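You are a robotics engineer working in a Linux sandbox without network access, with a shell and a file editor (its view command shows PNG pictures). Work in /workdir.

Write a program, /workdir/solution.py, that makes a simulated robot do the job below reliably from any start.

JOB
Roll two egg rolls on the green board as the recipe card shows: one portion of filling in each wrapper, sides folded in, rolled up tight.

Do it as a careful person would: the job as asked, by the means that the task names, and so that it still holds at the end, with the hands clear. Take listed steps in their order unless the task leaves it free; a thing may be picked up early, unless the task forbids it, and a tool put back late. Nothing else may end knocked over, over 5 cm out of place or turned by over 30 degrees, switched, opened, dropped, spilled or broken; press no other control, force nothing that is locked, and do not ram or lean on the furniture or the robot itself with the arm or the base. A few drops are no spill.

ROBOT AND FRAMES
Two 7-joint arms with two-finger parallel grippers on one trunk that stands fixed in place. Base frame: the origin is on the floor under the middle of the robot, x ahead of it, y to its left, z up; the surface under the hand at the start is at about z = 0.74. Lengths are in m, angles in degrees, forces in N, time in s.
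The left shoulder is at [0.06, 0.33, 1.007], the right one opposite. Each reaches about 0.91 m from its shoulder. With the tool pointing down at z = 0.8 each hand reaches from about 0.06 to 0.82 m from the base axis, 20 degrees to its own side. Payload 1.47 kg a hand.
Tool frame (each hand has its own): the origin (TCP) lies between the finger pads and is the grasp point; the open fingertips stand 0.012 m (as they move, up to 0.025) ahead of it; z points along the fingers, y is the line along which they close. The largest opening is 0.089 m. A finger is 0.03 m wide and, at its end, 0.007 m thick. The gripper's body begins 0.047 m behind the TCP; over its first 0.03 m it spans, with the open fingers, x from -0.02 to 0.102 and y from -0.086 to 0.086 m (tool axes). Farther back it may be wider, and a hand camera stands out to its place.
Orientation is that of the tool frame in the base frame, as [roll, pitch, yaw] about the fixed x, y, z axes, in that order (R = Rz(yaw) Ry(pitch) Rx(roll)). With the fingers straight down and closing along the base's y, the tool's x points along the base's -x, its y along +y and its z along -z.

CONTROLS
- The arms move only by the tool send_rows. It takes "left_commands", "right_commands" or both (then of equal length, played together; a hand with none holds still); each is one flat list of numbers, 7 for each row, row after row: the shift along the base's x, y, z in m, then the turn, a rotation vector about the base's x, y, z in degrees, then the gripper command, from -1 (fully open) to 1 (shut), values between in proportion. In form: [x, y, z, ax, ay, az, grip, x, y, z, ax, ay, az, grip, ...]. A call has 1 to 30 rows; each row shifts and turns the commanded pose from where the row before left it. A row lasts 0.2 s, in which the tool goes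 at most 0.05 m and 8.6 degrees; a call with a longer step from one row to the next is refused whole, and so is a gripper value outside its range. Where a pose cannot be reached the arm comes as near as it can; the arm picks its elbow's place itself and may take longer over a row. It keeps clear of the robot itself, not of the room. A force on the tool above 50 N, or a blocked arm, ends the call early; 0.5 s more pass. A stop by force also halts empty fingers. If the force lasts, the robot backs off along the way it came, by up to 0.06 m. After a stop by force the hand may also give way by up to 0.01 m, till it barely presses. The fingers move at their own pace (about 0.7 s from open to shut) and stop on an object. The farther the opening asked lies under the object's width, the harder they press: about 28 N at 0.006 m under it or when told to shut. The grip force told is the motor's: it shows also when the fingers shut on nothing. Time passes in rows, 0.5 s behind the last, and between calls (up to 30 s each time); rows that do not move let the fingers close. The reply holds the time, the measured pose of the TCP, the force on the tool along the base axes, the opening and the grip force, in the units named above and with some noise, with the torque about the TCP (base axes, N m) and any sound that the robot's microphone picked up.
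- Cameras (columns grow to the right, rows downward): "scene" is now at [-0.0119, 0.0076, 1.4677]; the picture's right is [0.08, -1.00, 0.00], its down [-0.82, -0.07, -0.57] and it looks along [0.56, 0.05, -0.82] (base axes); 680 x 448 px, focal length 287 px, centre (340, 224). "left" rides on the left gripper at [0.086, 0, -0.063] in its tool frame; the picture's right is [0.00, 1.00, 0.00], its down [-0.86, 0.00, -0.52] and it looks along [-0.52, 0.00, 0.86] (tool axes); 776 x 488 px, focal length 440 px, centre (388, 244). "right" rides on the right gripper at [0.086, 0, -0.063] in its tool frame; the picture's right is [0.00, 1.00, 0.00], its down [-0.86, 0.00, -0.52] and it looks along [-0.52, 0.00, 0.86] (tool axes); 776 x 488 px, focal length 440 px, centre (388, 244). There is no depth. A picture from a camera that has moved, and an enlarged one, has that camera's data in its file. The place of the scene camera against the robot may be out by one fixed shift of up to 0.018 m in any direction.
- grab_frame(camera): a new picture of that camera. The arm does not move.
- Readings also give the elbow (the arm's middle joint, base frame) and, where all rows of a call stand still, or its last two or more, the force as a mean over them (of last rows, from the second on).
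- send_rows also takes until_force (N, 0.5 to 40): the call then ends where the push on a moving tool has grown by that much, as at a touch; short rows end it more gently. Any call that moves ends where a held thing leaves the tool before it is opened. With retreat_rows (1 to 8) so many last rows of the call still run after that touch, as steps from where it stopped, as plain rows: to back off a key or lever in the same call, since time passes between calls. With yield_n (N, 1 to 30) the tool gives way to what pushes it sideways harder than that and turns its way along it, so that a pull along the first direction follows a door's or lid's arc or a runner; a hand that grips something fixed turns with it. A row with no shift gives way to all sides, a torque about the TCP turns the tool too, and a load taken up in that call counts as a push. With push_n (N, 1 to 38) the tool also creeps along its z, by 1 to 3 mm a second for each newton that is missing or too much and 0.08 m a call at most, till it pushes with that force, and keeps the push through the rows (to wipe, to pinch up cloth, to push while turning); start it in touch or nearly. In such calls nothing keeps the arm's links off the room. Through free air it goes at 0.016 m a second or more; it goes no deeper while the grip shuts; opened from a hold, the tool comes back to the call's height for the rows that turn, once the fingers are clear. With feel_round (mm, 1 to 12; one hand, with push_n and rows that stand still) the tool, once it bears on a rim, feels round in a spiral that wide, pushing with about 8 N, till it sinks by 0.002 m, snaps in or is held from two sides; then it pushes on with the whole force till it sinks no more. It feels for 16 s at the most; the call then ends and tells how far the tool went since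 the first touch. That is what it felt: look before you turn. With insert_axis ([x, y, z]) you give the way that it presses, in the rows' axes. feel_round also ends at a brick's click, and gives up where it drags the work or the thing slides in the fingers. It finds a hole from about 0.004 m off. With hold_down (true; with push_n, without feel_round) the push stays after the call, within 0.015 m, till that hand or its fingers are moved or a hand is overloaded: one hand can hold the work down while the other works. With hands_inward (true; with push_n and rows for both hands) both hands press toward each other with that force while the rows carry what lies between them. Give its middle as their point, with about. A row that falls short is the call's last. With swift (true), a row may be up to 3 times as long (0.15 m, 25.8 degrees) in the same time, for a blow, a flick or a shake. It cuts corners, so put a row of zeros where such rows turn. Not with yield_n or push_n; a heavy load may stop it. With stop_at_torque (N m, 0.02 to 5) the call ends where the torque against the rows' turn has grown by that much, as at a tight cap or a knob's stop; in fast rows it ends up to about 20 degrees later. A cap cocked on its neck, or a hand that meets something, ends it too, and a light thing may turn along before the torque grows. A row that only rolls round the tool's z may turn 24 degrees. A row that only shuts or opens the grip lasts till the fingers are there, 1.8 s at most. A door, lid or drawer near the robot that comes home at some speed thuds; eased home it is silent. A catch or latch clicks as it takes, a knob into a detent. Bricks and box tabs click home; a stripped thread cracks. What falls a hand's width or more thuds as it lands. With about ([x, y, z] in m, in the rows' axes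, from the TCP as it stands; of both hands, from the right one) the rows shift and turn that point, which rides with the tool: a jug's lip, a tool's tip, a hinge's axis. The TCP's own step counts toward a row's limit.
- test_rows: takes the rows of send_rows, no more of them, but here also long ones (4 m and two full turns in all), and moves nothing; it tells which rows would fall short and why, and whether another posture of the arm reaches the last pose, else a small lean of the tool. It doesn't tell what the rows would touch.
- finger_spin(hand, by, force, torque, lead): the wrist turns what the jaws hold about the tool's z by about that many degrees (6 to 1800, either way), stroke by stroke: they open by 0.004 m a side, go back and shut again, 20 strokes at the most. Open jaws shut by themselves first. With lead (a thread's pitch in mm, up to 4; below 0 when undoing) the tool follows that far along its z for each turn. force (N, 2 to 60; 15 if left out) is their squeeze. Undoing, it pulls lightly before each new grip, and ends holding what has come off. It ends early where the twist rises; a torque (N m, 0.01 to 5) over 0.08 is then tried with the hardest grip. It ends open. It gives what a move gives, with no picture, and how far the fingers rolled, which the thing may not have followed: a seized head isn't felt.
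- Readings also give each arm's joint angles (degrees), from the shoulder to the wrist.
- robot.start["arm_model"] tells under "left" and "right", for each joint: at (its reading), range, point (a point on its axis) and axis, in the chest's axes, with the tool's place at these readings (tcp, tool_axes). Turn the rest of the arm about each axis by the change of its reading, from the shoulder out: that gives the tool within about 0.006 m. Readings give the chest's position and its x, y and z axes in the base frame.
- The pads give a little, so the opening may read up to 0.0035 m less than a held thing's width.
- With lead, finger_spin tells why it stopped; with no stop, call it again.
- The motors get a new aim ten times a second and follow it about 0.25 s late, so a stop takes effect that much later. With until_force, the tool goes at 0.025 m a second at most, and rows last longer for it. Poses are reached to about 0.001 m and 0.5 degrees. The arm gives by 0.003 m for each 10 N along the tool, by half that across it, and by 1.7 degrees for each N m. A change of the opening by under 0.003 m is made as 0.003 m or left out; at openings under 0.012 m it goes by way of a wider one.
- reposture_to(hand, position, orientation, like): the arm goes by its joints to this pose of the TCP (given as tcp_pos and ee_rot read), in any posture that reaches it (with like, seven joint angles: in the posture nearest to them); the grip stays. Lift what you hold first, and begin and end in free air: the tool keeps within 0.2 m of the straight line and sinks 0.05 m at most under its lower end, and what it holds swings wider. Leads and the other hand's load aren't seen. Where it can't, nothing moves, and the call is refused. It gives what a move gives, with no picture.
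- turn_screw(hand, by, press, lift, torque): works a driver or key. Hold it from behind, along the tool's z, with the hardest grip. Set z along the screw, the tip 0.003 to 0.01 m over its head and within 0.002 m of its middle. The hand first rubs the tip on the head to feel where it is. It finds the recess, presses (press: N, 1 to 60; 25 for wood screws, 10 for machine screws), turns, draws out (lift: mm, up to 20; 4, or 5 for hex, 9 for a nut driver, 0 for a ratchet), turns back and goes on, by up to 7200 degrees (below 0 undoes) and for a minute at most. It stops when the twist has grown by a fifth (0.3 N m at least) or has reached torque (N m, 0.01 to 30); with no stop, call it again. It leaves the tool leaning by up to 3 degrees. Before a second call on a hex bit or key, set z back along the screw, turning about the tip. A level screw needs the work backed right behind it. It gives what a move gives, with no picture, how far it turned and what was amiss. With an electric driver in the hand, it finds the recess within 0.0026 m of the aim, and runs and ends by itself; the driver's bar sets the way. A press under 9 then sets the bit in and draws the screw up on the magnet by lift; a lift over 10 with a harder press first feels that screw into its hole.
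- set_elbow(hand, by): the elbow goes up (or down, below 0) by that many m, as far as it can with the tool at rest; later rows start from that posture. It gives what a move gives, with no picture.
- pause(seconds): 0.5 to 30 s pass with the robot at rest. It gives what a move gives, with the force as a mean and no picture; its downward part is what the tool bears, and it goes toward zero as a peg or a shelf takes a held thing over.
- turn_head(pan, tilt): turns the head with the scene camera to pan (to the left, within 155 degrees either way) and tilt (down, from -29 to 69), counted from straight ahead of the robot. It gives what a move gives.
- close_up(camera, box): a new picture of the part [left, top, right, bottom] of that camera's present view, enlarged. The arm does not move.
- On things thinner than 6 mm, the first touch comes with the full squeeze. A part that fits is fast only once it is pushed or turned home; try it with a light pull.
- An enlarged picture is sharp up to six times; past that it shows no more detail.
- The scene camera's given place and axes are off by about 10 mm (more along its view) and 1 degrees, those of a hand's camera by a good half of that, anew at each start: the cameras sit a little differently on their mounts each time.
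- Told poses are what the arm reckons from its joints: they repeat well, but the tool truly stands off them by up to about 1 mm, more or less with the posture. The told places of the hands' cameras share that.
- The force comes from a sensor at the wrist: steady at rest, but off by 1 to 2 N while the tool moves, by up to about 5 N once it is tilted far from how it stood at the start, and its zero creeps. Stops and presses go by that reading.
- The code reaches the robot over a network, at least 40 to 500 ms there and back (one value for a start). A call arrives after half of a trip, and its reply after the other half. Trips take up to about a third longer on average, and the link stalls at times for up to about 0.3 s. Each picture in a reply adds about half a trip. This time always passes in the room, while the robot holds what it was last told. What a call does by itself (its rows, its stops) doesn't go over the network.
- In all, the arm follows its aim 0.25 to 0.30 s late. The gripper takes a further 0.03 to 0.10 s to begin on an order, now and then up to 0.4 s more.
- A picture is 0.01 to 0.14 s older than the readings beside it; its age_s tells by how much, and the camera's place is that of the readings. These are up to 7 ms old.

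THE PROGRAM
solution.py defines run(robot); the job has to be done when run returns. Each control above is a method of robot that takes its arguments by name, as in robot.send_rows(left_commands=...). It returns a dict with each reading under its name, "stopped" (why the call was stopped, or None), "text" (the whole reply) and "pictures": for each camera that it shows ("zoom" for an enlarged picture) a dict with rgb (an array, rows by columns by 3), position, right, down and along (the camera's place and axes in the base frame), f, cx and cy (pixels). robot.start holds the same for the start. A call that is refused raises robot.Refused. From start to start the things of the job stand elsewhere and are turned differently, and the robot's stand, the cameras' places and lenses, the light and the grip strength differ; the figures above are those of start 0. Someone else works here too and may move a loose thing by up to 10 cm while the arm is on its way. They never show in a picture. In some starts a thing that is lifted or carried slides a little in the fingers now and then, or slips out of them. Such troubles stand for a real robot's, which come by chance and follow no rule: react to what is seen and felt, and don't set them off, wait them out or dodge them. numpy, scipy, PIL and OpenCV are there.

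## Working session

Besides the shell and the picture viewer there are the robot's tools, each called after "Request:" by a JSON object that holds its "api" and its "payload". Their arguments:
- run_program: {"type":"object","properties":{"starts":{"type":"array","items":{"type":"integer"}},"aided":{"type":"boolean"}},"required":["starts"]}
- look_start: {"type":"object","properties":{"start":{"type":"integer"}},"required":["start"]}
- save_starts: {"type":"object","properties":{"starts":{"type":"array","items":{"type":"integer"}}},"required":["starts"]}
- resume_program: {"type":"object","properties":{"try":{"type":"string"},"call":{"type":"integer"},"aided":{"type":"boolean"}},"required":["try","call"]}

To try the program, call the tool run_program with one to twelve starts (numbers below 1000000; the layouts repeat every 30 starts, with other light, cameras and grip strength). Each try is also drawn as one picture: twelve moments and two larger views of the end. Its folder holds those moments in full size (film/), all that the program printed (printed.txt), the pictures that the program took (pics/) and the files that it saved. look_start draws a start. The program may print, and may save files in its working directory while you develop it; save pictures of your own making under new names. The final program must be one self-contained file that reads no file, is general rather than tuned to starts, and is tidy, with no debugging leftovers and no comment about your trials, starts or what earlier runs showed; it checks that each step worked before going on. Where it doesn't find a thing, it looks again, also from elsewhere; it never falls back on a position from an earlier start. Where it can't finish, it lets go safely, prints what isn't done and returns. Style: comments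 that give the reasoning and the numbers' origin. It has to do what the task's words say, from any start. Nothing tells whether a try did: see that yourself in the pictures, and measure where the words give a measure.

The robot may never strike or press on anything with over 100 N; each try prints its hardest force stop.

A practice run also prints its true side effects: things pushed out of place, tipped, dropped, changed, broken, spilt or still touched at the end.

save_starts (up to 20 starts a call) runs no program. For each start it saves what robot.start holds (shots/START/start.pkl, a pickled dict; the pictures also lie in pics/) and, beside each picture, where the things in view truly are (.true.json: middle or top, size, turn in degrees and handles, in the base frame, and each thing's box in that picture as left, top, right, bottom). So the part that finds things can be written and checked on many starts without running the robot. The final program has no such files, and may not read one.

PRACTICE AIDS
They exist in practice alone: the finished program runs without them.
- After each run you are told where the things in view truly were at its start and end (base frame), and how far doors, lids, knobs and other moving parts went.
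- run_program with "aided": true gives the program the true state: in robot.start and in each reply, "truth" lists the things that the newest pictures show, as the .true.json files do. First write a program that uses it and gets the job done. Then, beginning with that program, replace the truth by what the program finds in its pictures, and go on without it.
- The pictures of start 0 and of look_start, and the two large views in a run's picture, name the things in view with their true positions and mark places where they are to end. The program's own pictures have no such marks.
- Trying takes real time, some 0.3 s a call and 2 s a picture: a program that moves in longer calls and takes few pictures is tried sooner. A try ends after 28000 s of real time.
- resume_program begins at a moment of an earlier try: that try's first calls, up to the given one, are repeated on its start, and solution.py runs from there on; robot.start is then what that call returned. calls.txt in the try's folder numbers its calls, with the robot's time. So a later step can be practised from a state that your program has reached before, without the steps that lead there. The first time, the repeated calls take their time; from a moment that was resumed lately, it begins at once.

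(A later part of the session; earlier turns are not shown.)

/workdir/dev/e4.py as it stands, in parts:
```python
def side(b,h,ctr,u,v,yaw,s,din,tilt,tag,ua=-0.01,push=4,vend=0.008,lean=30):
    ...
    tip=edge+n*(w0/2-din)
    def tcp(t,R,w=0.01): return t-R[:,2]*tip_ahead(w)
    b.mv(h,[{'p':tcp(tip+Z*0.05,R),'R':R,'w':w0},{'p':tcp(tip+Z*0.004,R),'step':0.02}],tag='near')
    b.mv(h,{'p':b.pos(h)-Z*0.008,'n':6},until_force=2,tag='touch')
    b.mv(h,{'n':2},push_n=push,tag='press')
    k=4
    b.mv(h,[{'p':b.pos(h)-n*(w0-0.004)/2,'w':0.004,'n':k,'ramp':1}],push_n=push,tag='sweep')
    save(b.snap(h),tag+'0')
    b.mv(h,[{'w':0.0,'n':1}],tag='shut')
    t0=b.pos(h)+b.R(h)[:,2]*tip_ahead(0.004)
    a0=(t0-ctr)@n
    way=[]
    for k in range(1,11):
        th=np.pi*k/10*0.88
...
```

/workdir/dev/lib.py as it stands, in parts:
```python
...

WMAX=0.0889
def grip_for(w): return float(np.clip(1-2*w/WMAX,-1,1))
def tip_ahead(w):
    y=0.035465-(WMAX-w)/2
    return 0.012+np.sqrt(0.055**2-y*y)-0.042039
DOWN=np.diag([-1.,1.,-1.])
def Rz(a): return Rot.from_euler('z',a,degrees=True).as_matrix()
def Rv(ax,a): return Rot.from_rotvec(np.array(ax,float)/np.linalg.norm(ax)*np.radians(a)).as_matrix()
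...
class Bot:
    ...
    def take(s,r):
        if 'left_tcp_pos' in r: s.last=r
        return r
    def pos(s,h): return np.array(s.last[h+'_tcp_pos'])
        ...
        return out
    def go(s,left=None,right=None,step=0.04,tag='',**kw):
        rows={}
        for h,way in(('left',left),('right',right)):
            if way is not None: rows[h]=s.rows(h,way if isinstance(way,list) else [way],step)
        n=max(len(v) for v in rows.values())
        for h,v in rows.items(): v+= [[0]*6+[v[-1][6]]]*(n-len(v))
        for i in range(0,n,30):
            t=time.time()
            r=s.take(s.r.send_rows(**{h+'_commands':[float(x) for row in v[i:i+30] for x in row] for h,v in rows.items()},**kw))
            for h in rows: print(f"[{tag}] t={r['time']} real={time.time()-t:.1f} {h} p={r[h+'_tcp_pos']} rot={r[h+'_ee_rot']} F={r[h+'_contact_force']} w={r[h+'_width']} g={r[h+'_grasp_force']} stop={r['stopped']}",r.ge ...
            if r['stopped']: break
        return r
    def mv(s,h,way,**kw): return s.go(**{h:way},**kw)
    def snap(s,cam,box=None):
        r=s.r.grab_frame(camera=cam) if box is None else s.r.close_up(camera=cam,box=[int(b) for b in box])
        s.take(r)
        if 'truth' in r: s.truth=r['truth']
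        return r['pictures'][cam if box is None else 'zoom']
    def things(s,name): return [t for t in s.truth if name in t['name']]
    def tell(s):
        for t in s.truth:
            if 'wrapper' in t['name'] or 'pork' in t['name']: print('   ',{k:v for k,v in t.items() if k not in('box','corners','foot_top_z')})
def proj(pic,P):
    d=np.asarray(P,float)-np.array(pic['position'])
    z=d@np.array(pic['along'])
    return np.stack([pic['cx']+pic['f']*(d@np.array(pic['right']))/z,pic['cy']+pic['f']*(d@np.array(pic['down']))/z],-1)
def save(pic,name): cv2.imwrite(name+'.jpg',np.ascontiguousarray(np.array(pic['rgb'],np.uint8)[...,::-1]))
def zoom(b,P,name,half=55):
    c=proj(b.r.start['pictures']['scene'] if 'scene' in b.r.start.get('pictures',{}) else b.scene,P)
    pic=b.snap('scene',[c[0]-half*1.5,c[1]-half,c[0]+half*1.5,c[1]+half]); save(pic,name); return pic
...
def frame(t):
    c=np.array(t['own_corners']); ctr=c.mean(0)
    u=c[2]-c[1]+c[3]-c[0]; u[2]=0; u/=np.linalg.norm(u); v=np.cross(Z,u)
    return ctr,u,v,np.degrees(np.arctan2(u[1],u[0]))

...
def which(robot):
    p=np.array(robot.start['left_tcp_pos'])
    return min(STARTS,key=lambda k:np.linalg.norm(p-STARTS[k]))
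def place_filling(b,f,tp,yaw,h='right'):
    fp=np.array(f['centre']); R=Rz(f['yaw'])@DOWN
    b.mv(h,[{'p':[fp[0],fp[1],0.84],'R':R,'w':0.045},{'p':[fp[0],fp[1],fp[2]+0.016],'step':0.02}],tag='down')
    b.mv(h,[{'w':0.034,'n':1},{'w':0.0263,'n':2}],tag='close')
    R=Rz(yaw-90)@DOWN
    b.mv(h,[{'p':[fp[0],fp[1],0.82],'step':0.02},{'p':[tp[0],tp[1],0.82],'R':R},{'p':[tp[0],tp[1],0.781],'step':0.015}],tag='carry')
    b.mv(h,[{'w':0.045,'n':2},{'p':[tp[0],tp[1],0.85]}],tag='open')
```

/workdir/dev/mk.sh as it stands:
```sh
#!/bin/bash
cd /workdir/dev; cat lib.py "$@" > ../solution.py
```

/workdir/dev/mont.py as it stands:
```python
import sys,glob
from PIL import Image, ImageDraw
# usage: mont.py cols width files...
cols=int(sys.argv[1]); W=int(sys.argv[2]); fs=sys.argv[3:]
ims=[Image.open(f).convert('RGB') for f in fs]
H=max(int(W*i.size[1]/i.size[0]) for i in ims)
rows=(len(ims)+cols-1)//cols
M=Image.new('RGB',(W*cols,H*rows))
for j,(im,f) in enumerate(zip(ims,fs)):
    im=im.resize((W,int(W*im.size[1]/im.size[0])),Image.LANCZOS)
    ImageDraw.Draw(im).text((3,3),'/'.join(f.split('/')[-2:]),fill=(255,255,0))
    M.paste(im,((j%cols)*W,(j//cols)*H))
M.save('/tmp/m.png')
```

View /tmp/m.png

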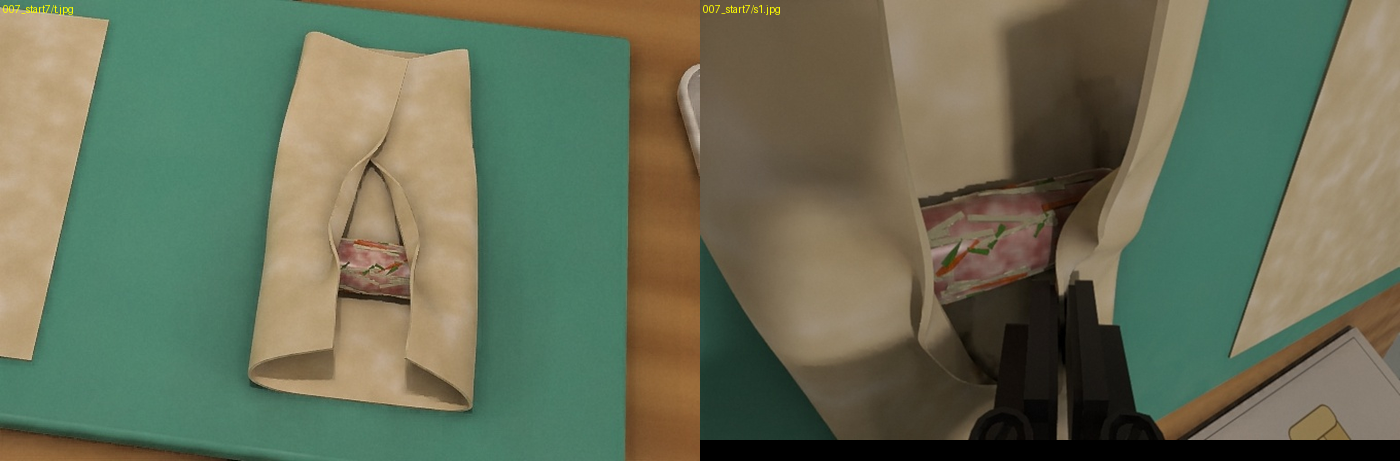

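```bash
cd /workdir/dev; python3 - <<'EOF'
s=open('lib.py').read()
s=s.replace("WMAX=0.0889\n","WMAX=0.0889\nLOG=open('log.txt','a')\ndef log(*a,**k): print(*a,file=LOG,flush=True)\n")
a=s.index("    def go(s,"); b=s.index("    def mv(s,")
s=s[:a]+'''    def go(s,left=None,right=None,step=0.04,tag='',**kw):
        rows={}
        for h,way in(('left',left),('right',right)):
            if way is not None: rows[h]=s.rows(h,way if isinstance(way,list) else [way],step)
        n=max(len(v) for v in rows.values())
        for h,v in rows.items(): v+= [[0]*6+[v[-1][6]]]*(n-len(v))
        poses={}
        for h,v in rows.items():
            p,R=s.pos(h),s.R(h); poses[h]=[]
            for row in v:
                p=p+row[:3]; R=Rot.from_rotvec(row[3:6],degrees=True).as_matrix()@R; poses[h].append((p,R))
        i=0; again=0
        while i<n:
            t=time.time()
            r=s.take(s.r.send_rows(**{h+'_commands':[float(x) for row in v[i:i+30] for x in row] for h,v in rows.items()},**kw)); s.n+=1
            for h in rows: log(f"{s.n} [{tag}] t={r['time']} real={time.time()-t:.0f} {h[0]} p={r[h+'_tcp_pos']} rot={r[h+'_ee_rot']} F={r[h+'_contact_force']} w={r[h+'_width']} g={r[h+'_grasp_force']} {(r['stopped'] or '')[:70]}",r.get('sound',''))
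            if r['stopped'] and 'left the tool' in r['stopped'] and again<4:
                again+=1
                k=i+int(r['stopped'].split('row ')[1].split()[0])-1
                for h in rows:
                    pre=s.rows(h,[{'p':poses[h][k][0],'R':poses[h][k][1],'w':s.w[h]}],0.05)
                    d=np.sum([x[:6] for x in pre],0); sc=min(1,0.049/max(1e-9,np.linalg.norm(d[:3])),8.5/max(1e-9,np.linalg.norm(d[3:])))
                    rows[h][k]=list(d*sc)+[rows[h][k][6]]
                i=k; continue
            if r['stopped']: break
            i+=30
        return r
'''+s[b:]
s=s.replace("s.w={}\n","s.w={}; s.n=0\n").replace("        s.take(r)\n        if 'truth'","        s.take(r); s.n+=1\n        if 'truth'")
s=s.replace("print('   ',{k:v for k,v in t.items() if k not in('box','corners','foot_top_z')})","log('   ',t['name'][:8],t['centre'],t.get('own_corners',''),t.get('top_z',''),t.get('lies_open',''),t.get('yaw',''),t.get('tilt',''))")
s+='''
def tcp(t,R,w=0.01): return t-R[:,2]*tip_ahead(w)
def tipof(b,h): return b.pos(h)+b.R(h)[:,2]*tip_ahead(b.last[h+'_width'])
def observer(b,ctr,u,v,yaw):
    R=Rv(u,-42)@Rz(yaw-90)@DOWN
    b.mv('left',[{'p':ctr+v*0.25+Z*0.2},{'R':R,'w':WMAX},{'p':ctr+v*0.21+Z*0.06}],tag='obs')
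def side_view(b,P,name,half=0.075):
    if not hasattr(b,'lp'): b.lp=b.snap('left')
    pic=b.lp; c=proj(pic,P); d=(P-np.array(pic['position']))@np.array(pic['along']); r=half*pic['f']/d
    z=b.snap('left',[max(0,c[0]-r),max(0,c[1]-r*0.6),min(776,c[0]+r),min(488,c[1]+r*0.6)])
    z=dict(z); z['rgb']=np.array(z['rgb'])[::-1,::-1]; save(z,name)
'''
open('lib.py','w').write(s)
EOF
cat > steps.py <<'EOF'
def pinch(b,h,edge,n,R0,din,tilt=2,push=4,dout=0.012):
    w0=din+dout
    ax=np.cross(n,Z)
    R=Rv(ax,-tilt)@R0
    tip=edge+n*(w0/2-din)
    b.mv(h,[{'p':tcp(tip+Z*0.06,R),'R':R,'w':w0},{'p':tcp(tip+Z*0.006,R),'step':0.02}],tag='near')
    b.mv(h,{'p':b.pos(h)-Z*0.010,'n':6},until_force=2,tag='touch')
    b.mv(h,{'n':2},push_n=push,tag='press')
    b.mv(h,[{'p':b.pos(h)-n*(w0-0.004)/2,'w':0.004,'n':4,'ramp':1}],push_n=push,tag='sweep')
    b.mv(h,[{'w':0.0,'n':1}],tag='shut')
    return R
def side(b,h,ctr,u,v,yaw,s,tag,din=0.022,ua=-0.01,vend=0.02,lean=25):
    n=s*v; ax=np.cross(n,Z); R0=Rz(yaw)@DOWN
    R=pinch(b,h,ctr+u*ua+n*0.1075,n,R0,din)
    t0=tipof(b,h); a0=(t0-ctr)@n
    way=[]
    for k in range(1,11):
        th=np.pi*k/10*0.8
        a=a0+(vend-a0)*(1-np.cos(th))/(1-np.cos(np.pi*.8))
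        t=t0+n*(a-a0)+Z*(0.035*np.sin(th))
        Rk=Rv(ax,lean*k/10)@R
        way.append({'p':tcp(t,Rk),'R':Rk})
    b.mv(h,way,tag='arc')
    b.mv(h,[{'w':0.016,'n':2},{'p':b.pos(h)-b.R(h)[:,2]*0.04,'n':3},{'p':ctr+Z*0.11+u*ua,'R':R0}],tag='open')
    b.snap(h); b.tell()
def crease(b,h,ctr,u,v,yaw,us,w=0.07,F=5):
    R0=Rz(yaw)@DOWN
    for a in us:
        t=ctr+u*a
        b.mv(h,[{'p':tcp(t+Z*0.055,R0,w),'R':R0,'w':w},{'p':tcp(t+Z*0.008,R0,w),'step':0.015}],tag='crease')
        b.mv(h,{'p':b.pos(h)-Z*0.010,'n':6},until_force=F,tag='touch')
        b.mv(h,{'p':b.pos(h)+Z*0.05},tag='up')
def front(b,h,ctr,u,v,yaw,uf,din=0.022,lean=30,endu=0.028,endz=0.016,top=0.045):
    n=-u; ax=np.cross(n,Z); R0=Rz(yaw-90)@DOWN
    b.mv(h,{'p':ctr-u*0.1+Z*0.11,'R':R0})
    R=pinch(b,h,ctr+n*0.1075,n,R0,din)
    P=ctr+u*(uf+0.0)+Z*0.02
    side_view(b,P,'f0')
    t0=tipof(b,h); a0=(t0-ctr)@u; a1=uf+endu
    way=[]; thm=np.pi-np.arcsin(endz/top)
    for k in range(1,13):
        th=thm*k/12
        a=a0+(a1-a0)*(1-np.cos(th))/(1-np.cos(thm))
        t=t0+u*(a-a0)+Z*(top*np.sin(th))
        Rk=Rv(ax,lean*k/12)@R
        way.append({'p':tcp(t,Rk),'R':Rk})
    b.mv(h,way[:7],tag='arc'); side_view(b,P,'f1')
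    b.mv(h,way[7:],tag='arc'); side_view(b,P,'f2')
    b.mv(h,[{'w':0.014,'n':2},{'p':b.pos(h)-b.R(h)[:,2]*0.04,'n':3},{'p':ctr+Z*0.11+u*uf,'R':R0}],tag='open')
    side_view(b,P,'f3'); save(b.snap(h),'f4'); b.tell()
def stroke(b,h,ctr,u,v,yaw,ur,d=0.05,F=3,w=0.04):
    R0=Rz(yaw)@DOWN
    t=ctr+u*(ur-0.012)
    b.mv(h,[{'p':tcp(t+Z*0.07,R0,w),'R':R0,'w':w},{'p':tcp(t+Z*0.048,R0,w),'step':0.015}],tag='over')
    b.mv(h,{'p':b.pos(h)-Z*0.028,'n':10},until_force=1.5,tag='touch')
    b.mv(h,{'p':b.pos(h)+u*d,'n':12},push_n=F,tag='roll')
    b.mv(h,{'p':b.pos(h)+Z*0.04},tag='up')
EOF
cat > e5.py <<'EOF'
def run(robot):
    b=Bot(robot); k=which(robot)
    uf,us,lean={0:(-0.04,[-0.09],30),6:(-0.04,[-0.09,0.0,0.08],30),7:(-0.025,[-0.09,0.015,0.08],30),12:(-0.04,[],30)}[k]
    W=sorted(b.things('wrapper'),key=lambda t:t['centre'][1])
    F=sorted(b.things('pork'),key=lambda t:t['centre'][0])
    ctr,u,v,yaw=frame(W[0]); h='right'
    b.go(left={'p':[0.35,0.45,1.0]})
    place_filling(b,F[0],ctr+u*uf,yaw)
    side(b,h,ctr,u,v,yaw,-1,'r',ua=uf+0.035)
    ctr=ctr+v*((np.array(sorted(b.things('wrapper'),key=lambda t:t['centre'][1])[0]['own_corners'])[[0,3]].mean(0)-ctr)@v-0.1075)
    side(b,h,ctr,u,v,yaw,1,'s',ua=uf+0.035)
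    f=max(b.things('pork'),key=lambda t:t['centre'][2]); ctr=ctr+v*((np.array(f['centre'])-ctr)@v)
    observer(b,ctr,u,v,yaw)
    crease(b,h,ctr,u,v,yaw,us)
    b.mv(h,{'p':ctr+Z*0.16+u*0.02}); save(b.snap(h),'c0'); b.tell()
    side_view(b,ctr+u*uf+Z*0.02,'c1')
    front(b,h,ctr,u,v,yaw,uf,lean=lean)
    ur=uf+0.005
    for i in range(5):
        stroke(b,h,ctr,u,v,yaw,ur); ur+=0.025
        side_view(b,ctr+u*ur+Z*0.02,'g%d'%i); b.tell()
    b.mv(h,{'p':[0.35,-0.3,1.0]},tag='away')
    zoom(b,ctr,'t',40)
EOF
./mk.sh steps.py e5.py
```

```text
(no output)
```

Request:
{"api": "run_program", "payload": {"starts": [0,6,7,12], "aided": true}}

```text
start 0: the program ran to its end; ended at 124 s after 70 calls; force stops 0; side effects: none; picture: runs/008_start0/film.png
truly, at the start (base frame, m): square wrapper middle [0.513, 0.282, 0.753], its own corners [[0.416, 0.399, 0.753], [0.396, 0.185, 0.753], [0.61, 0.165, 0.753], [0.63, 0.379, 0.753]], 100% lying open; square wrapper middle [0.489, 0.033, 0.753], its own corners [[0.392, 0.15, 0.753], [0.372, -0.064, 0.753], [0.586, -0.084, 0.753], [0.606, 0.13, 0.753]], 100% lying open; pork filling portion middle [0.545, -0.25, 0.756], turned -67.0 degrees; pork filling portion middle [0.609, -0.223, 0.756], turned -67.0 degrees; green rolling board middle [0.501, 0.157, 0.746], turned -95.0 degrees; square filling dish middle [0.577, -0.236, 0.746], turned -67.0 degrees; recipe card middle [0.799, 0.079, 0.873], turned -89.0 degrees; mini egg roll middle [0.44, -0.51, 0.757], turned 0.0 degrees; mini egg roll middle [0.56, -0.51, 0.757], turned 0.0 degrees; mini egg roll middle [0.44, -0.562, 0.757], turned 0.0 degrees
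truly, at the end (base frame, m): square wrapper middle [0.513, 0.282, 0.753], its own corners [[0.416, 0.399, 0.753], [0.396, 0.185, 0.753], [0.61, 0.165, 0.753], [0.63, 0.379, 0.753]], 100% lying open; square wrapper middle [0.496, 0.032, 0.758], its own corners [[0.407, 0.048, 0.767], [0.41, 0.044, 0.755], [0.593, 0.019, 0.755], [0.593, 0.012, 0.757]], 53% lying open; pork filling portion middle [0.463, 0.035, 0.766], turned -103.0 degrees; pork filling portion middle [0.609, -0.222, 0.756], turned -67.0 degrees; green rolling board middle [0.501, 0.157, 0.746], turned -95.0 degrees; mini egg roll middle [0.44, -0.51, 0.757], turned 0.0 degrees; square filling dish middle [0.577, -0.236, 0.746], turned -67.0 degrees; recipe card middle [0.799, 0.079, 0.873], turned -89.0 degrees; mini egg roll middle [0.44, -0.562, 0.757], turned 0.0 degrees; mini egg roll middle [0.56, -0.51, 0.757], turned 0.0 degrees; mini egg roll middle [0.44, -0.614, 0.757], turned 0.0 degrees; mini egg roll middle [0.56, -0.562, 0.757], turned 0.0 degrees; small baking sheet middle [0.5, -0.588, 0.745], turned -90.0 degrees; mini egg roll middle [0.44, -0.666, 0.757], turned 0.0 degrees; mini egg roll middle [0.56, -0.614, 0.757], turned 0.0 degrees

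start 6: the program crashed; ended at 67 s after 37 calls; force stops 0; side effects: none; picture: runs/008_start6/film.png
truly, at the start (base frame, m): square wrapper middle [0.513, 0.287, 0.753], its own corners [[0.407, 0.396, 0.753], [0.405, 0.181, 0.753], [0.62, 0.179, 0.753], [0.622, 0.394, 0.753]], 100% lying open; square wrapper middle [0.511, 0.037, 0.753], its own corners [[0.405, 0.146, 0.753], [0.403, -0.069, 0.753], [0.618, -0.071, 0.753], [0.62, 0.144, 0.753]], 100% lying open; pork filling portion middle [0.472, -0.218, 0.756], turned -96.0 degrees; pork filling portion middle [0.541, -0.226, 0.756], turned -96.0 degrees; green rolling board middle [0.512, 0.162, 0.746], turned -91.0 degrees; square filling dish middle [0.506, -0.222, 0.746], turned -96.0 degrees; mini egg roll middle [0.49, -0.46, 0.757], turned 0.0 degrees; mini egg roll middle [0.49, -0.512, 0.757], turned 0.0 degrees
truly, at the end (base frame, m): square wrapper middle [0.513, 0.287, 0.753], its own corners [[0.407, 0.396, 0.753], [0.405, 0.181, 0.753], [0.62, 0.179, 0.753], [0.622, 0.394, 0.753]], 100% lying open; square wrapper middle [0.511, 0.038, 0.756], its own corners [[0.405, 0.043, 0.756], [0.406, 0.04, 0.755], [0.618, 0.034, 0.755], [0.617, 0.036, 0.755]], 53% lying open; pork filling portion middle [0.48, -0.169, 0.762], turned -92.0 degrees; pork filling portion middle [0.541, -0.226, 0.756], turned -96.0 degrees; square filling dish middle [0.506, -0.222, 0.746], turned -96.0 degrees; green rolling board middle [0.512, 0.162, 0.746], turned -91.0 degrees; mini egg roll middle [0.49, -0.46, 0.757], turned 0.0 degrees; mini egg roll middle [0.61, -0.46, 0.757], turned 0.0 degrees; mini egg roll middle [0.49, -0.512, 0.757], turned 0.0 degrees; mini egg roll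 middle [0.61, -0.512, 0.757], turned 0.0 degrees; small baking sheet middle [0.55, -0.538, 0.745], turned -90.0 degrees; recipe card middle [0.888, 0.175, 0.873], turned -99.0 degrees; mini egg roll middle [0.49, -0.564, 0.757], turned 0.0 degrees; mini egg roll middle [0.61, -0.564, 0.757], turned 0.0 degrees
Traceback (most recent call last):
  File "solution.py", line 190, in run
    side_view(b,ctr+u*uf+Z*0.02,'c1')
    ~~~~~~~~~^^^^^^^^^^^^^^^^^^^^^^^^
  File "solution.py", line 116, in side_view
    z=b.snap('left',[max(0,c[0]-r),max(0,c[1]-r*0.6),min(776,c[0]+r),min(488,c[1]+r*0.6)])
  File "solution.py", line 67, in snap
    r=s.r.grab_frame(camera=cam) if box is None else s.r.close_up(camera=cam,box=[int(b) for b in box])
                                                     ~~~~~~~~~~~~^^^^^^^^^^^^^^^^^^^^^^^^^^^^^^^^^^^^^^
Refused: -33 is not a number from 0 to 776

start 7: the program ran to its end; ended at 154 s after 77 calls; force stops 0; side effects: none; picture: runs/008_start7/film.png
truly, at the start (base frame, m): square wrapper middle [0.482, 0.239, 0.753], its own corners [[0.375, 0.348, 0.753], [0.373, 0.133, 0.753], [0.588, 0.13, 0.753], [0.59, 0.345, 0.753]], 100% lying open; square wrapper middle [0.479, -0.011, 0.753], its own corners [[0.373, 0.098, 0.753], [0.371, -0.117, 0.753], [0.586, -0.12, 0.753], [0.588, 0.095, 0.753]], 100% lying open; pork filling portion middle [0.499, -0.268, 0.756], turned -78.0 degrees; pork filling portion middle [0.568, -0.253, 0.756], turned -78.0 degrees; square filling dish middle [0.534, -0.261, 0.746], turned -78.0 degrees; green rolling board middle [0.481, 0.114, 0.746], turned -91.0 degrees; mini egg roll middle [0.51, -0.51, 0.757], turned 0.0 degrees; mini egg roll middle [0.39, -0.51, 0.757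], turned 0.0 degrees; mini egg roll middle [0.51, -0.562, 0.757], turned 0.0 degrees; recipe card middle [0.783, 0.137, 0.873], turned -86.0 degrees; mini egg roll middle [0.39, -0.562, 0.757], turned 0.0 degrees; small baking sheet middle [0.45, -0.588, 0.745], turned -90.0 degrees; mini egg roll middle [0.51, -0.614, 0.757], turned 0.0 degrees; mini egg roll middle [0.39, -0.614, 0.757], turned 0.0 degrees
truly, at the end (base frame, m): square wrapper middle [0.482, 0.239, 0.753], its own corners [[0.375, 0.348, 0.753], [0.373, 0.133, 0.753], [0.588, 0.13, 0.753], [0.59, 0.345, 0.753]], 100% lying open; square wrapper middle [0.48, -0.013, 0.758], its own corners [[0.389, -0.006, 0.755], [0.387, -0.009, 0.765], [0.578, -0.016, 0.755], [0.575, -0.022, 0.757]], 54% lying open; pork filling portion middle [0.458, -0.011, 0.765], turned -85.0 degrees; pork filling portion middle [0.568, -0.253, 0.756], turned -78.0 degrees; green rolling board middle [0.481, 0.114, 0.746], turned -91.0 degrees; square filling dish middle [0.534, -0.261, 0.746], turned -78.0 degrees; mini egg roll middle [0.39, -0.51, 0.757], turned 0.0 degrees; recipe card middle [0.783, 0.137, 0.873], turned -86.0 degrees; mini egg roll middle [0.51, -0.51, 0.757], turned 0.0 degrees; mini egg roll middle [0.39, -0.562, 0.757], turned 0.0 degrees; mini egg roll middle [0.51, -0.562, 0.757], turned 0.0 degrees; mini egg roll middle [0.39, -0.614, 0.757], turned 0.0 degrees; small baking sheet middle [0.45, -0.588, 0.745], turned -90.0 degrees; mini egg roll middle [0.51, -0.614, 0.757], turned 0.0 degrees; mini egg roll middle [0.39, -0.666, 0.757], turned 0.0 degrees

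start 12: the program ran to its end; ended at 118 s after 67 calls; force stops 0; side effects: none; picture: runs/008_start12/film.png
truly, at the start (base frame, m): square wrapper middle [0.423, 0.153, 0.753], its own corners [[0.317, 0.261, 0.753], [0.315, 0.046, 0.753], [0.53, 0.044, 0.753], [0.532, 0.259, 0.753]], 100% lying open; square wrapper middle [0.421, -0.097, 0.753], its own corners [[0.314, 0.011, 0.753], [0.312, -0.204, 0.753], [0.527, -0.206, 0.753], [0.529, 0.009, 0.753]], 100% lying open; pork filling portion middle [0.373, -0.357, 0.756], turned -93.0 degrees; pork filling portion middle [0.443, -0.36, 0.756], turned -93.0 degrees; square filling dish middle [0.408, -0.359, 0.746], turned -93.0 degrees; green rolling board middle [0.422, 0.028, 0.746], turned -91.0 degrees; recipe card middle [0.693, -0.072, 0.873], turned -89.0 degrees; mini egg roll middle [0.46, -0.61, 0.757], turned 0.0 degrees; mini egg roll middle [0.34, -0.61, 0.757], turned 0.0 degrees; mini egg roll middle [0.46, -0.662, 0.757], turned 0.0 degrees; mini egg roll middle [0.34, -0.662, 0.757], turned 0.0 degrees
truly, at the end (base frame, m): square wrapper middle [0.423, 0.153, 0.753], its own corners [[0.317, 0.261, 0.753], [0.315, 0.046, 0.753], [0.53, 0.044, 0.753], [0.532, 0.259, 0.753]], 100% lying open; square wrapper middle [0.423, -0.1, 0.759], its own corners [[0.348, -0.098, 0.775], [0.329, -0.1, 0.781], [0.521, -0.099, 0.755], [0.52, -0.107, 0.757]], 52% lying open; pork filling portion middle [0.384, -0.1, 0.765], turned -79.0 degrees; pork filling portion middle [0.443, -0.36, 0.756], turned -93.0 degrees; green rolling board middle [0.422, 0.028, 0.746], turned -91.0 degrees; square filling dish middle [0.408, -0.359, 0.746], turned -93.0 degrees; recipe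 card middle [0.693, -0.072, 0.873], turned -89.0 degrees; mini egg roll middle [0.34, -0.61, 0.757], turned 0.0 degrees; mini egg roll middle [0.46, -0.61, 0.757], turned 0.0 degrees; mini egg roll middle [0.34, -0.662, 0.757], turned 0.0 degrees
```

```bash
cd /workdir; python3 dev/mont.py 6 330 $(for s in 0 6 7 12; do for f in c0 c1 f0 f1 f2 f3 g0 g1 g2 g3 g4 t; do echo runs/008_start$s/$f.jpg; done; done)
```

```text
Traceback (most recent call last):
  File "/workdir/dev/mont.py", line 5, in <module>
    ims=[Image.open(f).convert('RGB') for f in fs]
         ~~~~~~~~~~^^^
    fp = builtins.open(filename, "rb")
FileNotFoundError: [Errno 2] No such file or directory: 'runs/008_start6/c1.jpg'
```

View /tmp/m.png

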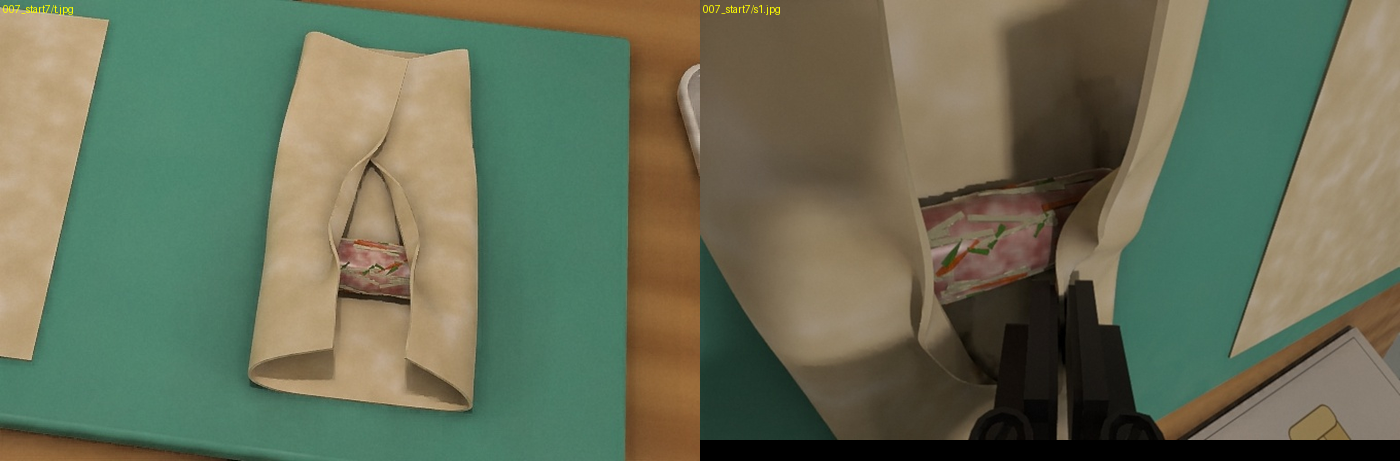

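```bash
cd /workdir; sed -i 's/^ims=.*/import os\nims=[Image.open(f).convert("RGB") if os.path.exists(f) else Image.new("RGB",(160,100)) for f in fs]/' dev/mont.py; python3 dev/mont.py 6 330 $(for s in 0 7 12; do for f in c0 c1 f0 f1 f2 f3 g0 g1 g2 g3 g4 t; do echo runs/008_start$s/$f.jpg; done; done); head -8 runs/008_start6/log.txt | cut -c1-200;  tail -32 runs/008_start0/log.txt | cut -c1-200
```

```text
1 [] t=2.1 real=1 l p=[0.3495, 0.4499, 0.9992] rot=[-179.8, 0.1, 180.0] F=[0.2, 0.0, -0.1] w=0.0887 g=0.2  
2 [down] t=6.3 real=2 r p=[0.4718, -0.2182, 0.7718] rot=[-179.8, -0.1, 84.0] F=[-0.1, -0.2, -0.3] w=0.0449 g=0.0  
3 [close] t=8.3 real=2 r p=[0.4719, -0.2181, 0.7719] rot=[-179.9, -0.1, 84.1] F=[0.3, 0.1, 0.0] w=0.0275 g=1.5 stopped in row 3 (right hand): the held thing left the tool; the comma 
4 [close] t=9.3 real=1 r p=[0.4719, -0.2181, 0.7721] rot=[-179.8, -0.1, 84.1] F=[0.2, -0.1, -0.2] w=0.0264 g=0.0 stopped in row 1 (right hand): the held thing left the tool; the comma 
5 [close] t=10.3 real=1 r p=[0.4719, -0.2181, 0.7721] rot=[-179.8, -0.1, 84.1] F=[0.1, 0.0, 0.1] w=0.0269 g=0.0  
6 [carry] t=13.7 real=3 r p=[0.4711, 0.0379, 0.7802] rot=[-179.8, 0.2, 89.0] F=[0.6, -0.4, 0.2] w=0.0264 g=0.0  
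7 [open] t=15.7 real=2 r p=[0.4711, 0.0374, 0.8506] rot=[-179.9, 0.1, 89.5] F=[0.1, -0.2, -0.3] w=0.0444 g=0.0  
8 [near] t=19.5 real=2 r p=[0.5066, -0.0657, 0.7837] rot=[178.1, -0.2, 179.5] F=[0.1, 0.0, 0.3] w=0.0337 g=0.1  
50 [touch] t=91.4 real=7 r p=[0.4675, 0.0329, 0.8018] rot=[179.9, -0.1, 175.0] F=[-0.6, 0.0, 0.6] w=0.04 g=0.3 stopped in row 10 (right hand): the force on the tool changed by as mu 
51 [roll] t=94.4 real=14 r p=[0.5163, 0.0287, 0.7909] rot=[179.8, -0.1, 175.0] F=[-0.5, -0.3, -0.5] w=0.04 g=0.1  
52 [up] t=95.5 real=4 r p=[0.5159, 0.0283, 0.8311] rot=[179.8, -0.1, 175.0] F=[-0.2, 0.2, 0.0] w=0.04 g=0.1  
    square w [0.513, 0.282, 0.753] [[0.416, 0.399, 0.753], [0.396, 0.185, 0.753], [0.61, 0.165, 0.753], [0.63, 0.379, 0.753]] 0.753 1.0  
    square w [0.496, 0.032, 0.758] [[0.406, 0.047, 0.767], [0.411, 0.044, 0.755], [0.592, 0.02, 0.755], [0.593, 0.012, 0.757]] 0.786 0.53  
    pork fil [0.464, 0.035, 0.766]    -103.0 21
    pork fil [0.609, -0.222, 0.756]    -67.0 1
54 [over] t=96.9 real=2 r p=[0.4919, 0.0315, 0.8249] rot=[-179.8, 0.1, 174.6] F=[-0.1, 0.3, -0.3] w=0.04 g=0.0  
55 [touch] t=99.6 real=7 r p=[0.4925, 0.031, 0.7974] rot=[-179.9, 0.1, 174.5] F=[-0.1, 0.2, 0.6] w=0.04 g=0.1  
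56 [roll] t=102.7 real=13 r p=[0.5411, 0.0263, 0.7816] rot=[-179.9, 0.0, 174.6] F=[-0.4, 0.2, -0.3] w=0.04 g=0.3  
57 [up] t=103.7 real=4 r p=[0.5412, 0.026, 0.8209] rot=[-179.8, 0.0, 174.5] F=[-0.4, 0.1, -0.9] w=0.04 g=0.0  
    square w [0.513, 0.282, 0.753] [[0.416, 0.399, 0.753], [0.396, 0.185, 0.753], [0.61, 0.165, 0.753], [0.63, 0.379, 0.753]] 0.753 1.0  
    square w [0.496, 0.032, 0.758] [[0.406, 0.048, 0.767], [0.409, 0.044, 0.755], [0.593, 0.019, 0.755], [0.593, 0.012, 0.757]] 0.786 0.53  
    pork fil [0.463, 0.035, 0.766]    -103.0 18
    pork fil [0.609, -0.222, 0.756]    -67.0 1
59 [over] t=105.1 real=3 r p=[0.5164, 0.0289, 0.8252] rot=[179.7, 0.0, 174.5] F=[-0.4, 0.2, 0.0] w=0.04 g=0.0  
60 [touch] t=107.8 real=3 r p=[0.5166, 0.0293, 0.7975] rot=[179.7, 0.0, 174.5] F=[-0.4, -0.1, -0.3] w=0.04 g=0.0  
61 [roll] t=110.8 real=9 r p=[0.566, 0.0239, 0.7799] rot=[179.7, 0.0, 174.5] F=[-0.2, 0.3, 0.7] w=0.04 g=0.2  
62 [up] t=112.0 real=3 r p=[0.5658, 0.0239, 0.8198] rot=[179.7, 0.1, 174.5] F=[-0.6, 0.3, -0.3] w=0.04 g=0.0  
    square w [0.513, 0.282, 0.753] [[0.416, 0.399, 0.753], [0.396, 0.185, 0.753], [0.61, 0.165, 0.753], [0.63, 0.379, 0.753]] 0.753 1.0  
    square w [0.496, 0.032, 0.758] [[0.406, 0.048, 0.767], [0.409, 0.044, 0.755], [0.593, 0.019, 0.755], [0.593, 0.012, 0.757]] 0.786 0.53  
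    pork fil [0.463, 0.035, 0.766]    -103.0 18
    pork fil [0.609, -0.222, 0.756]    -67.0 1
64 [over] t=113.4 real=1 r p=[0.5414, 0.0266, 0.8245] rot=[-179.7, 0.1, 175.0] F=[0.0, 0.6, -0.5] w=0.04 g=0.1  
65 [touch] t=116.0 real=2 r p=[0.5414, 0.0267, 0.797] rot=[-179.8, 0.1, 175.0] F=[0.0, 0.3, -0.1] w=0.04 g=0.1  
66 [roll] t=119.1 real=8 r p=[0.5914, 0.0223, 0.7798] rot=[-179.9, 0.1, 175.0] F=[-1.1, 1.0, 1.9] w=0.04 g=0.1  
67 [up] t=120.1 real=3 r p=[0.5901, 0.0213, 0.8181] rot=[-179.7, 0.1, 175.0] F=[-0.2, 0.3, -0.9] w=0.04 g=0.0  
    square w [0.513, 0.282, 0.753] [[0.416, 0.399, 0.753], [0.396, 0.185, 0.753], [0.61, 0.165, 0.753], [0.63, 0.379, 0.753]] 0.753 1.0  
    square w [0.496, 0.032, 0.758] [[0.407, 0.048, 0.767], [0.41, 0.044, 0.755], [0.593, 0.019, 0.755], [0.593, 0.012, 0.757]] 0.786 0.53  
    pork fil [0.463, 0.035, 0.766]    -103.0 18
    pork fil [0.609, -0.222, 0.756]    -67.0 1
69 [away] t=124.1 real=2 r p=[0.3517, -0.299, 1.0014] rot=[-179.8, 0.1, 175.0] F=[-0.5, 0.2, -0.4] w=0.04 g=0.0  
```

View /tmp/m.png

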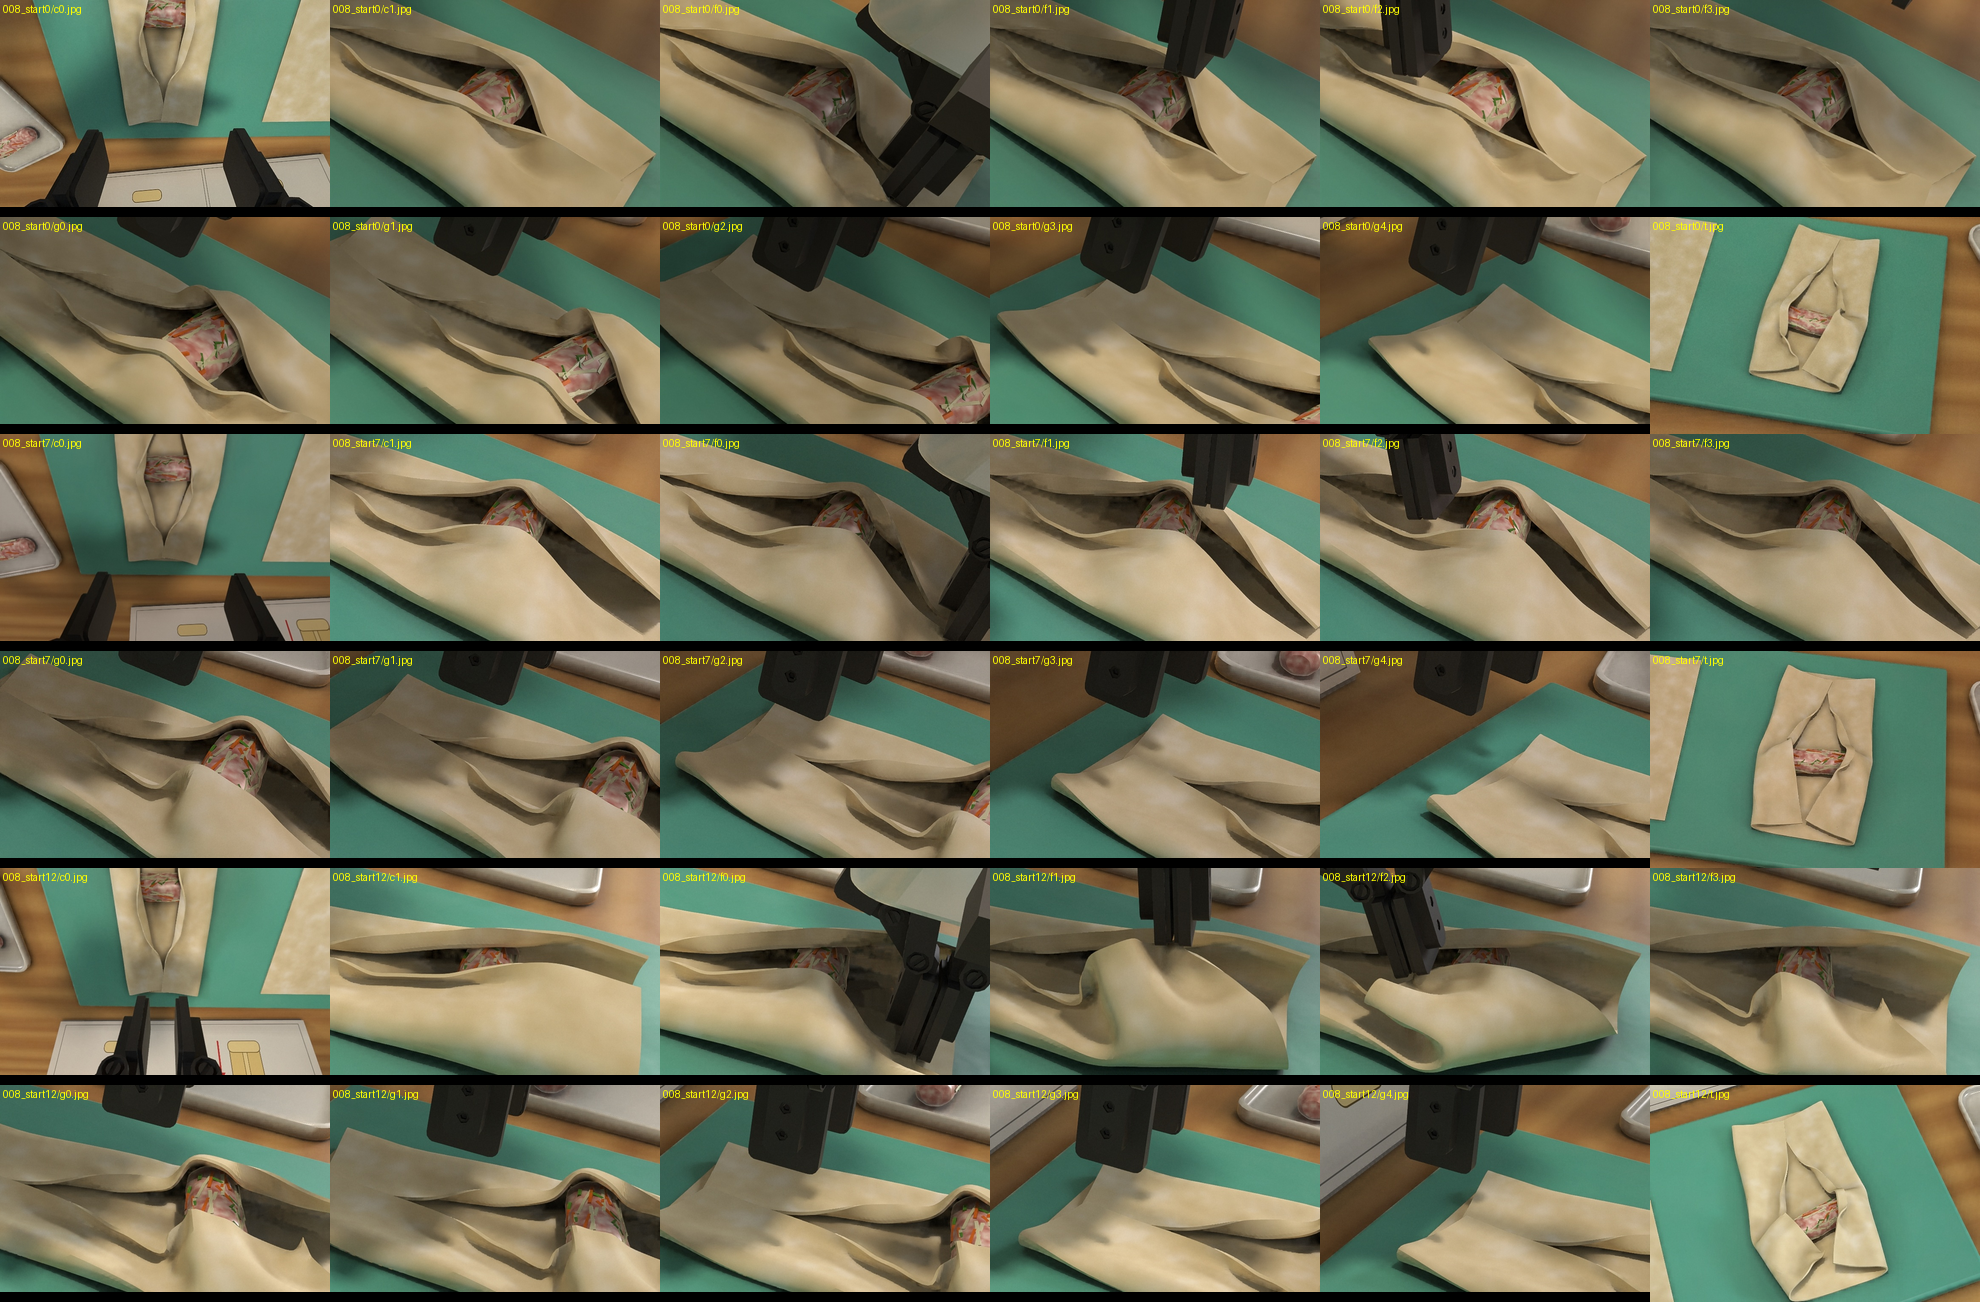

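```bash
cd /workdir; for s in 0 7; do grep -E "\[(obs|touch|press|sweep|shut)" runs/008_start$s/log.txt | head -$((s==0?17:19)) | cut -c1-150; echo; done; grep obs runs/008_start12/log.txt; python3 -c "
import json;print(json.load(open('runs/008_start7/pics/'+sorted(f for f in __import__('os').listdir('runs/008_start7/pics') if 'left' in f and 'json' in f and 'true' not in f)[-1])))"
```

```text
7 [touch] t=18.2 real=4 r p=[0.4747, -0.0685, 0.778] rot=[177.9, 0.2, 174.7] F=[-0.6, -0.2, 0.8] w=0.0331 g=0.1 stopped in row 6 (right hand): the for
8 [press] t=19.3 real=4 r p=[0.4748, -0.0682, 0.7777] rot=[177.8, 0.2, 174.8] F=[-1.1, -0.8, 3.8] w=0.0335 g=0.1  
9 [sweep] t=20.7 real=6 r p=[0.4761, -0.0551, 0.7782] rot=[177.9, 0.2, 174.9] F=[-0.3, -1.7, 4.4] w=0.0032 g=6.2  
10 [shut] t=26.3 real=34 r p=[0.4762, -0.055, 0.7782] rot=[178.0, 0.2, 174.9] F=[-0.4, -1.7, 4.5] w=0.0032 g=6.1  
15 [touch] t=35.2 real=8 r p=[0.4944, 0.1377, 0.778] rot=[-178.1, 0.1, 174.7] F=[-0.5, 0.1, 0.4] w=0.0345 g=0.3 stopped in row 6 (right hand): the for
16 [press] t=36.3 real=7 r p=[0.4945, 0.1377, 0.7778] rot=[-178.1, 0.1, 174.6] F=[-1.8, -0.4, 4.3] w=0.0348 g=1.0  
17 [sweep] t=38.2 real=15 r p=[0.4932, 0.1234, 0.7786] rot=[-178.3, 0.2, 174.8] F=[0.2, 1.6, 2.9] w=0.0032 g=6.4  
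18 [shut] t=43.9 real=48 r p=[0.4932, 0.1234, 0.7786] rot=[-178.3, 0.2, 174.8] F=[0.0, 1.6, 2.8] w=0.0032 g=6.3  
22 [obs] t=53.0 real=2 l p=[0.5122, 0.2796, 0.9527] rot=[-169.8, 22.6, 132.5] F=[-0.4, 0.3, 0.7] w=0.0888 g=0.1  
24 [touch] t=56.8 real=8 r p=[0.3996, 0.0405, 0.7745] rot=[179.9, -0.1, 174.4] F=[-0.4, 0.0, 1.3] w=0.0705 g=0.8 stopped in row 6 (right hand): the fo
32 [touch] t=65.8 real=6 r p=[0.3865, 0.0407, 0.7802] rot=[177.8, 0.2, 85.0] F=[-0.3, 0.0, 0.9] w=0.0345 g=0.1 stopped in row 4 (right hand): the forc
33 [press] t=66.8 real=5 r p=[0.3872, 0.0408, 0.7797] rot=[177.7, 0.1, 85.0] F=[-1.1, -1.2, 3.7] w=0.0345 g=0.2  
34 [sweep] t=68.8 real=9 r p=[0.4021, 0.0403, 0.7803] rot=[177.7, -0.3, 85.1] F=[-0.6, 0.0, 4.3] w=0.0036 g=0.1  
35 [shut] t=69.8 real=5 r p=[0.4022, 0.0404, 0.7801] rot=[177.8, -0.1, 85.0] F=[-0.2, -0.9, 3.7] w=0.0 g=22.4  
45 [touch] t=83.2 real=7 r p=[0.4416, 0.036, 0.8027] rot=[-179.8, 0.0, 174.6] F=[-0.2, 0.6, 0.3] w=0.04 g=0.6 stopped in row 10 (right hand): the forc
50 [touch] t=91.4 real=7 r p=[0.4675, 0.0329, 0.8018] rot=[179.9, -0.1, 175.0] F=[-0.6, 0.0, 0.6] w=0.04 g=0.3 stopped in row 10 (right hand): the for
55 [touch] t=99.6 real=7 r p=[0.4925, 0.031, 0.7974] rot=[-179.9, 0.1, 174.5] F=[-0.1, 0.2, 0.6] w=0.04 g=0.1  

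8 [touch] t=20.7 real=4 r p=[0.4878, -0.1131, 0.7781] rot=[178.3, 0.0, 179.2] F=[-0.1, -0.4, 0.7] w=0.034 g=0.0 stopped in row 6 (right hand): the for
9 [press] t=22.1 real=4 r p=[0.4878, -0.1122, 0.7776] rot=[178.1, 0.0, 179.3] F=[-1.1, -0.5, 5.7] w=0.0344 g=0.3  
10 [sweep] t=23.7 real=7 r p=[0.4887, -0.0985, 0.7785] rot=[178.3, 0.3, 179.0] F=[-0.5, -1.8, 4.2] w=0.004 g=2.5  
11 [shut] t=29.6 real=31 r p=[0.4888, -0.0984, 0.7785] rot=[178.3, 0.3, 179.0] F=[-0.5, -1.7, 4.3] w=0.004 g=2.5  
16 [touch] t=40.1 real=7 r p=[0.4909, 0.092, 0.7781] rot=[-178.1, 0.2, 178.9] F=[-0.1, -0.3, 0.7] w=0.034 g=0.0 stopped in row 6 (right hand): the for
17 [press] t=41.4 real=7 r p=[0.4909, 0.0921, 0.7779] rot=[-178.0, 0.2, 178.9] F=[-0.5, -1.3, 4.9] w=0.0344 g=1.0  
18 [sweep] t=43.1 real=11 r p=[0.4904, 0.0781, 0.7786] rot=[-178.0, 0.4, 179.1] F=[0.2, 1.4, 2.9] w=0.0043 g=2.4  
19 [shut] t=49.0 real=48 r p=[0.4904, 0.078, 0.7786] rot=[-178.0, 0.4, 179.1] F=[0.2, 1.4, 3.0] w=0.0043 g=2.3  
23 [obs] t=59.5 real=3 l p=[0.4826, 0.2373, 0.9535] rot=[-170.4, 26.5, 127.4] F=[0.3, -0.1, -0.2] w=0.0887 g=0.0  
25 [touch] t=63.8 real=8 r p=[0.3898, -0.0094, 0.7747] rot=[-179.9, 0.1, 179.2] F=[-0.1, -0.3, 1.8] w=0.07 g=0.2 stopped in row 6 (right hand): the fo
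28 [touch] t=69.3 real=10 r p=[0.4942, -0.0107, 0.7747] rot=[-179.9, -0.1, 179.2] F=[-0.3, -0.2, 1.7] w=0.07 g=0.1 stopped in row 6 (right hand): the 
31 [touch] t=75.0 real=8 r p=[0.5603, -0.0116, 0.7746] rot=[-179.9, -0.1, 179.2] F=[-0.3, -0.1, 1.7] w=0.07 g=0.1 stopped in row 6 (right hand): the f
39 [touch] t=86.1 real=6 r p=[0.3755, -0.01, 0.7797] rot=[178.1, -0.2, 89.2] F=[-0.1, 0.0, 0.9] w=0.034 g=0.1 stopped in row 5 (right hand): the force
40 [press] t=87.4 real=5 r p=[0.3758, -0.0098, 0.7792] rot=[178.0, -0.2, 89.2] F=[-0.4, -1.3, 4.6] w=0.034 g=0.5  
41 [sweep] t=89.1 real=8 r p=[0.3894, -0.0098, 0.78] rot=[178.2, -0.2, 89.2] F=[-1.8, 0.2, 4.6] w=0.0036 g=0.5  
42 [shut] t=90.4 real=6 r p=[0.3903, -0.0099, 0.7797] rot=[178.2, -0.3, 89.2] F=[-1.2, 0.2, 4.1] w=0.0 g=19.5  
52 [touch] t=106.8 real=9 r p=[0.4474, -0.0095, 0.8019] rot=[179.9, 0.0, 179.2] F=[0.2, -0.1, 1.1] w=0.04 g=0.0 stopped in row 10 (right hand): the fo
57 [touch] t=116.5 real=7 r p=[0.4724, -0.0113, 0.8015] rot=[179.8, -0.1, 179.2] F=[0.4, -0.1, 1.4] w=0.04 g=0.1 stopped in row 10 (right hand): the f
62 [touch] t=126.1 real=4 r p=[0.4974, -0.0112, 0.7966] rot=[-179.7, 0.0, 179.2] F=[0.2, 0.2, 0.1] w=0.04 g=0.0  

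22 [obs] t=49.8 real=4 l p=[0.4214, 0.1499, 0.9528] rot=[-172.4, 32.3, 115.4] F=[0.1, 0.0, -0.1] w=0.0889 g=0.0  
{'position': [0.4273, 0.3265, 0.9712], 'right': [0.8289, 0.5393, -0.1493], 'down': [0.3955, -0.3759, 0.8381], 'along': [0.3958, -0.7536, -0.5248], 'f': 440.3, 'cx': 388.0, 'cy': 244.0, 'age_s': 0.039}
```

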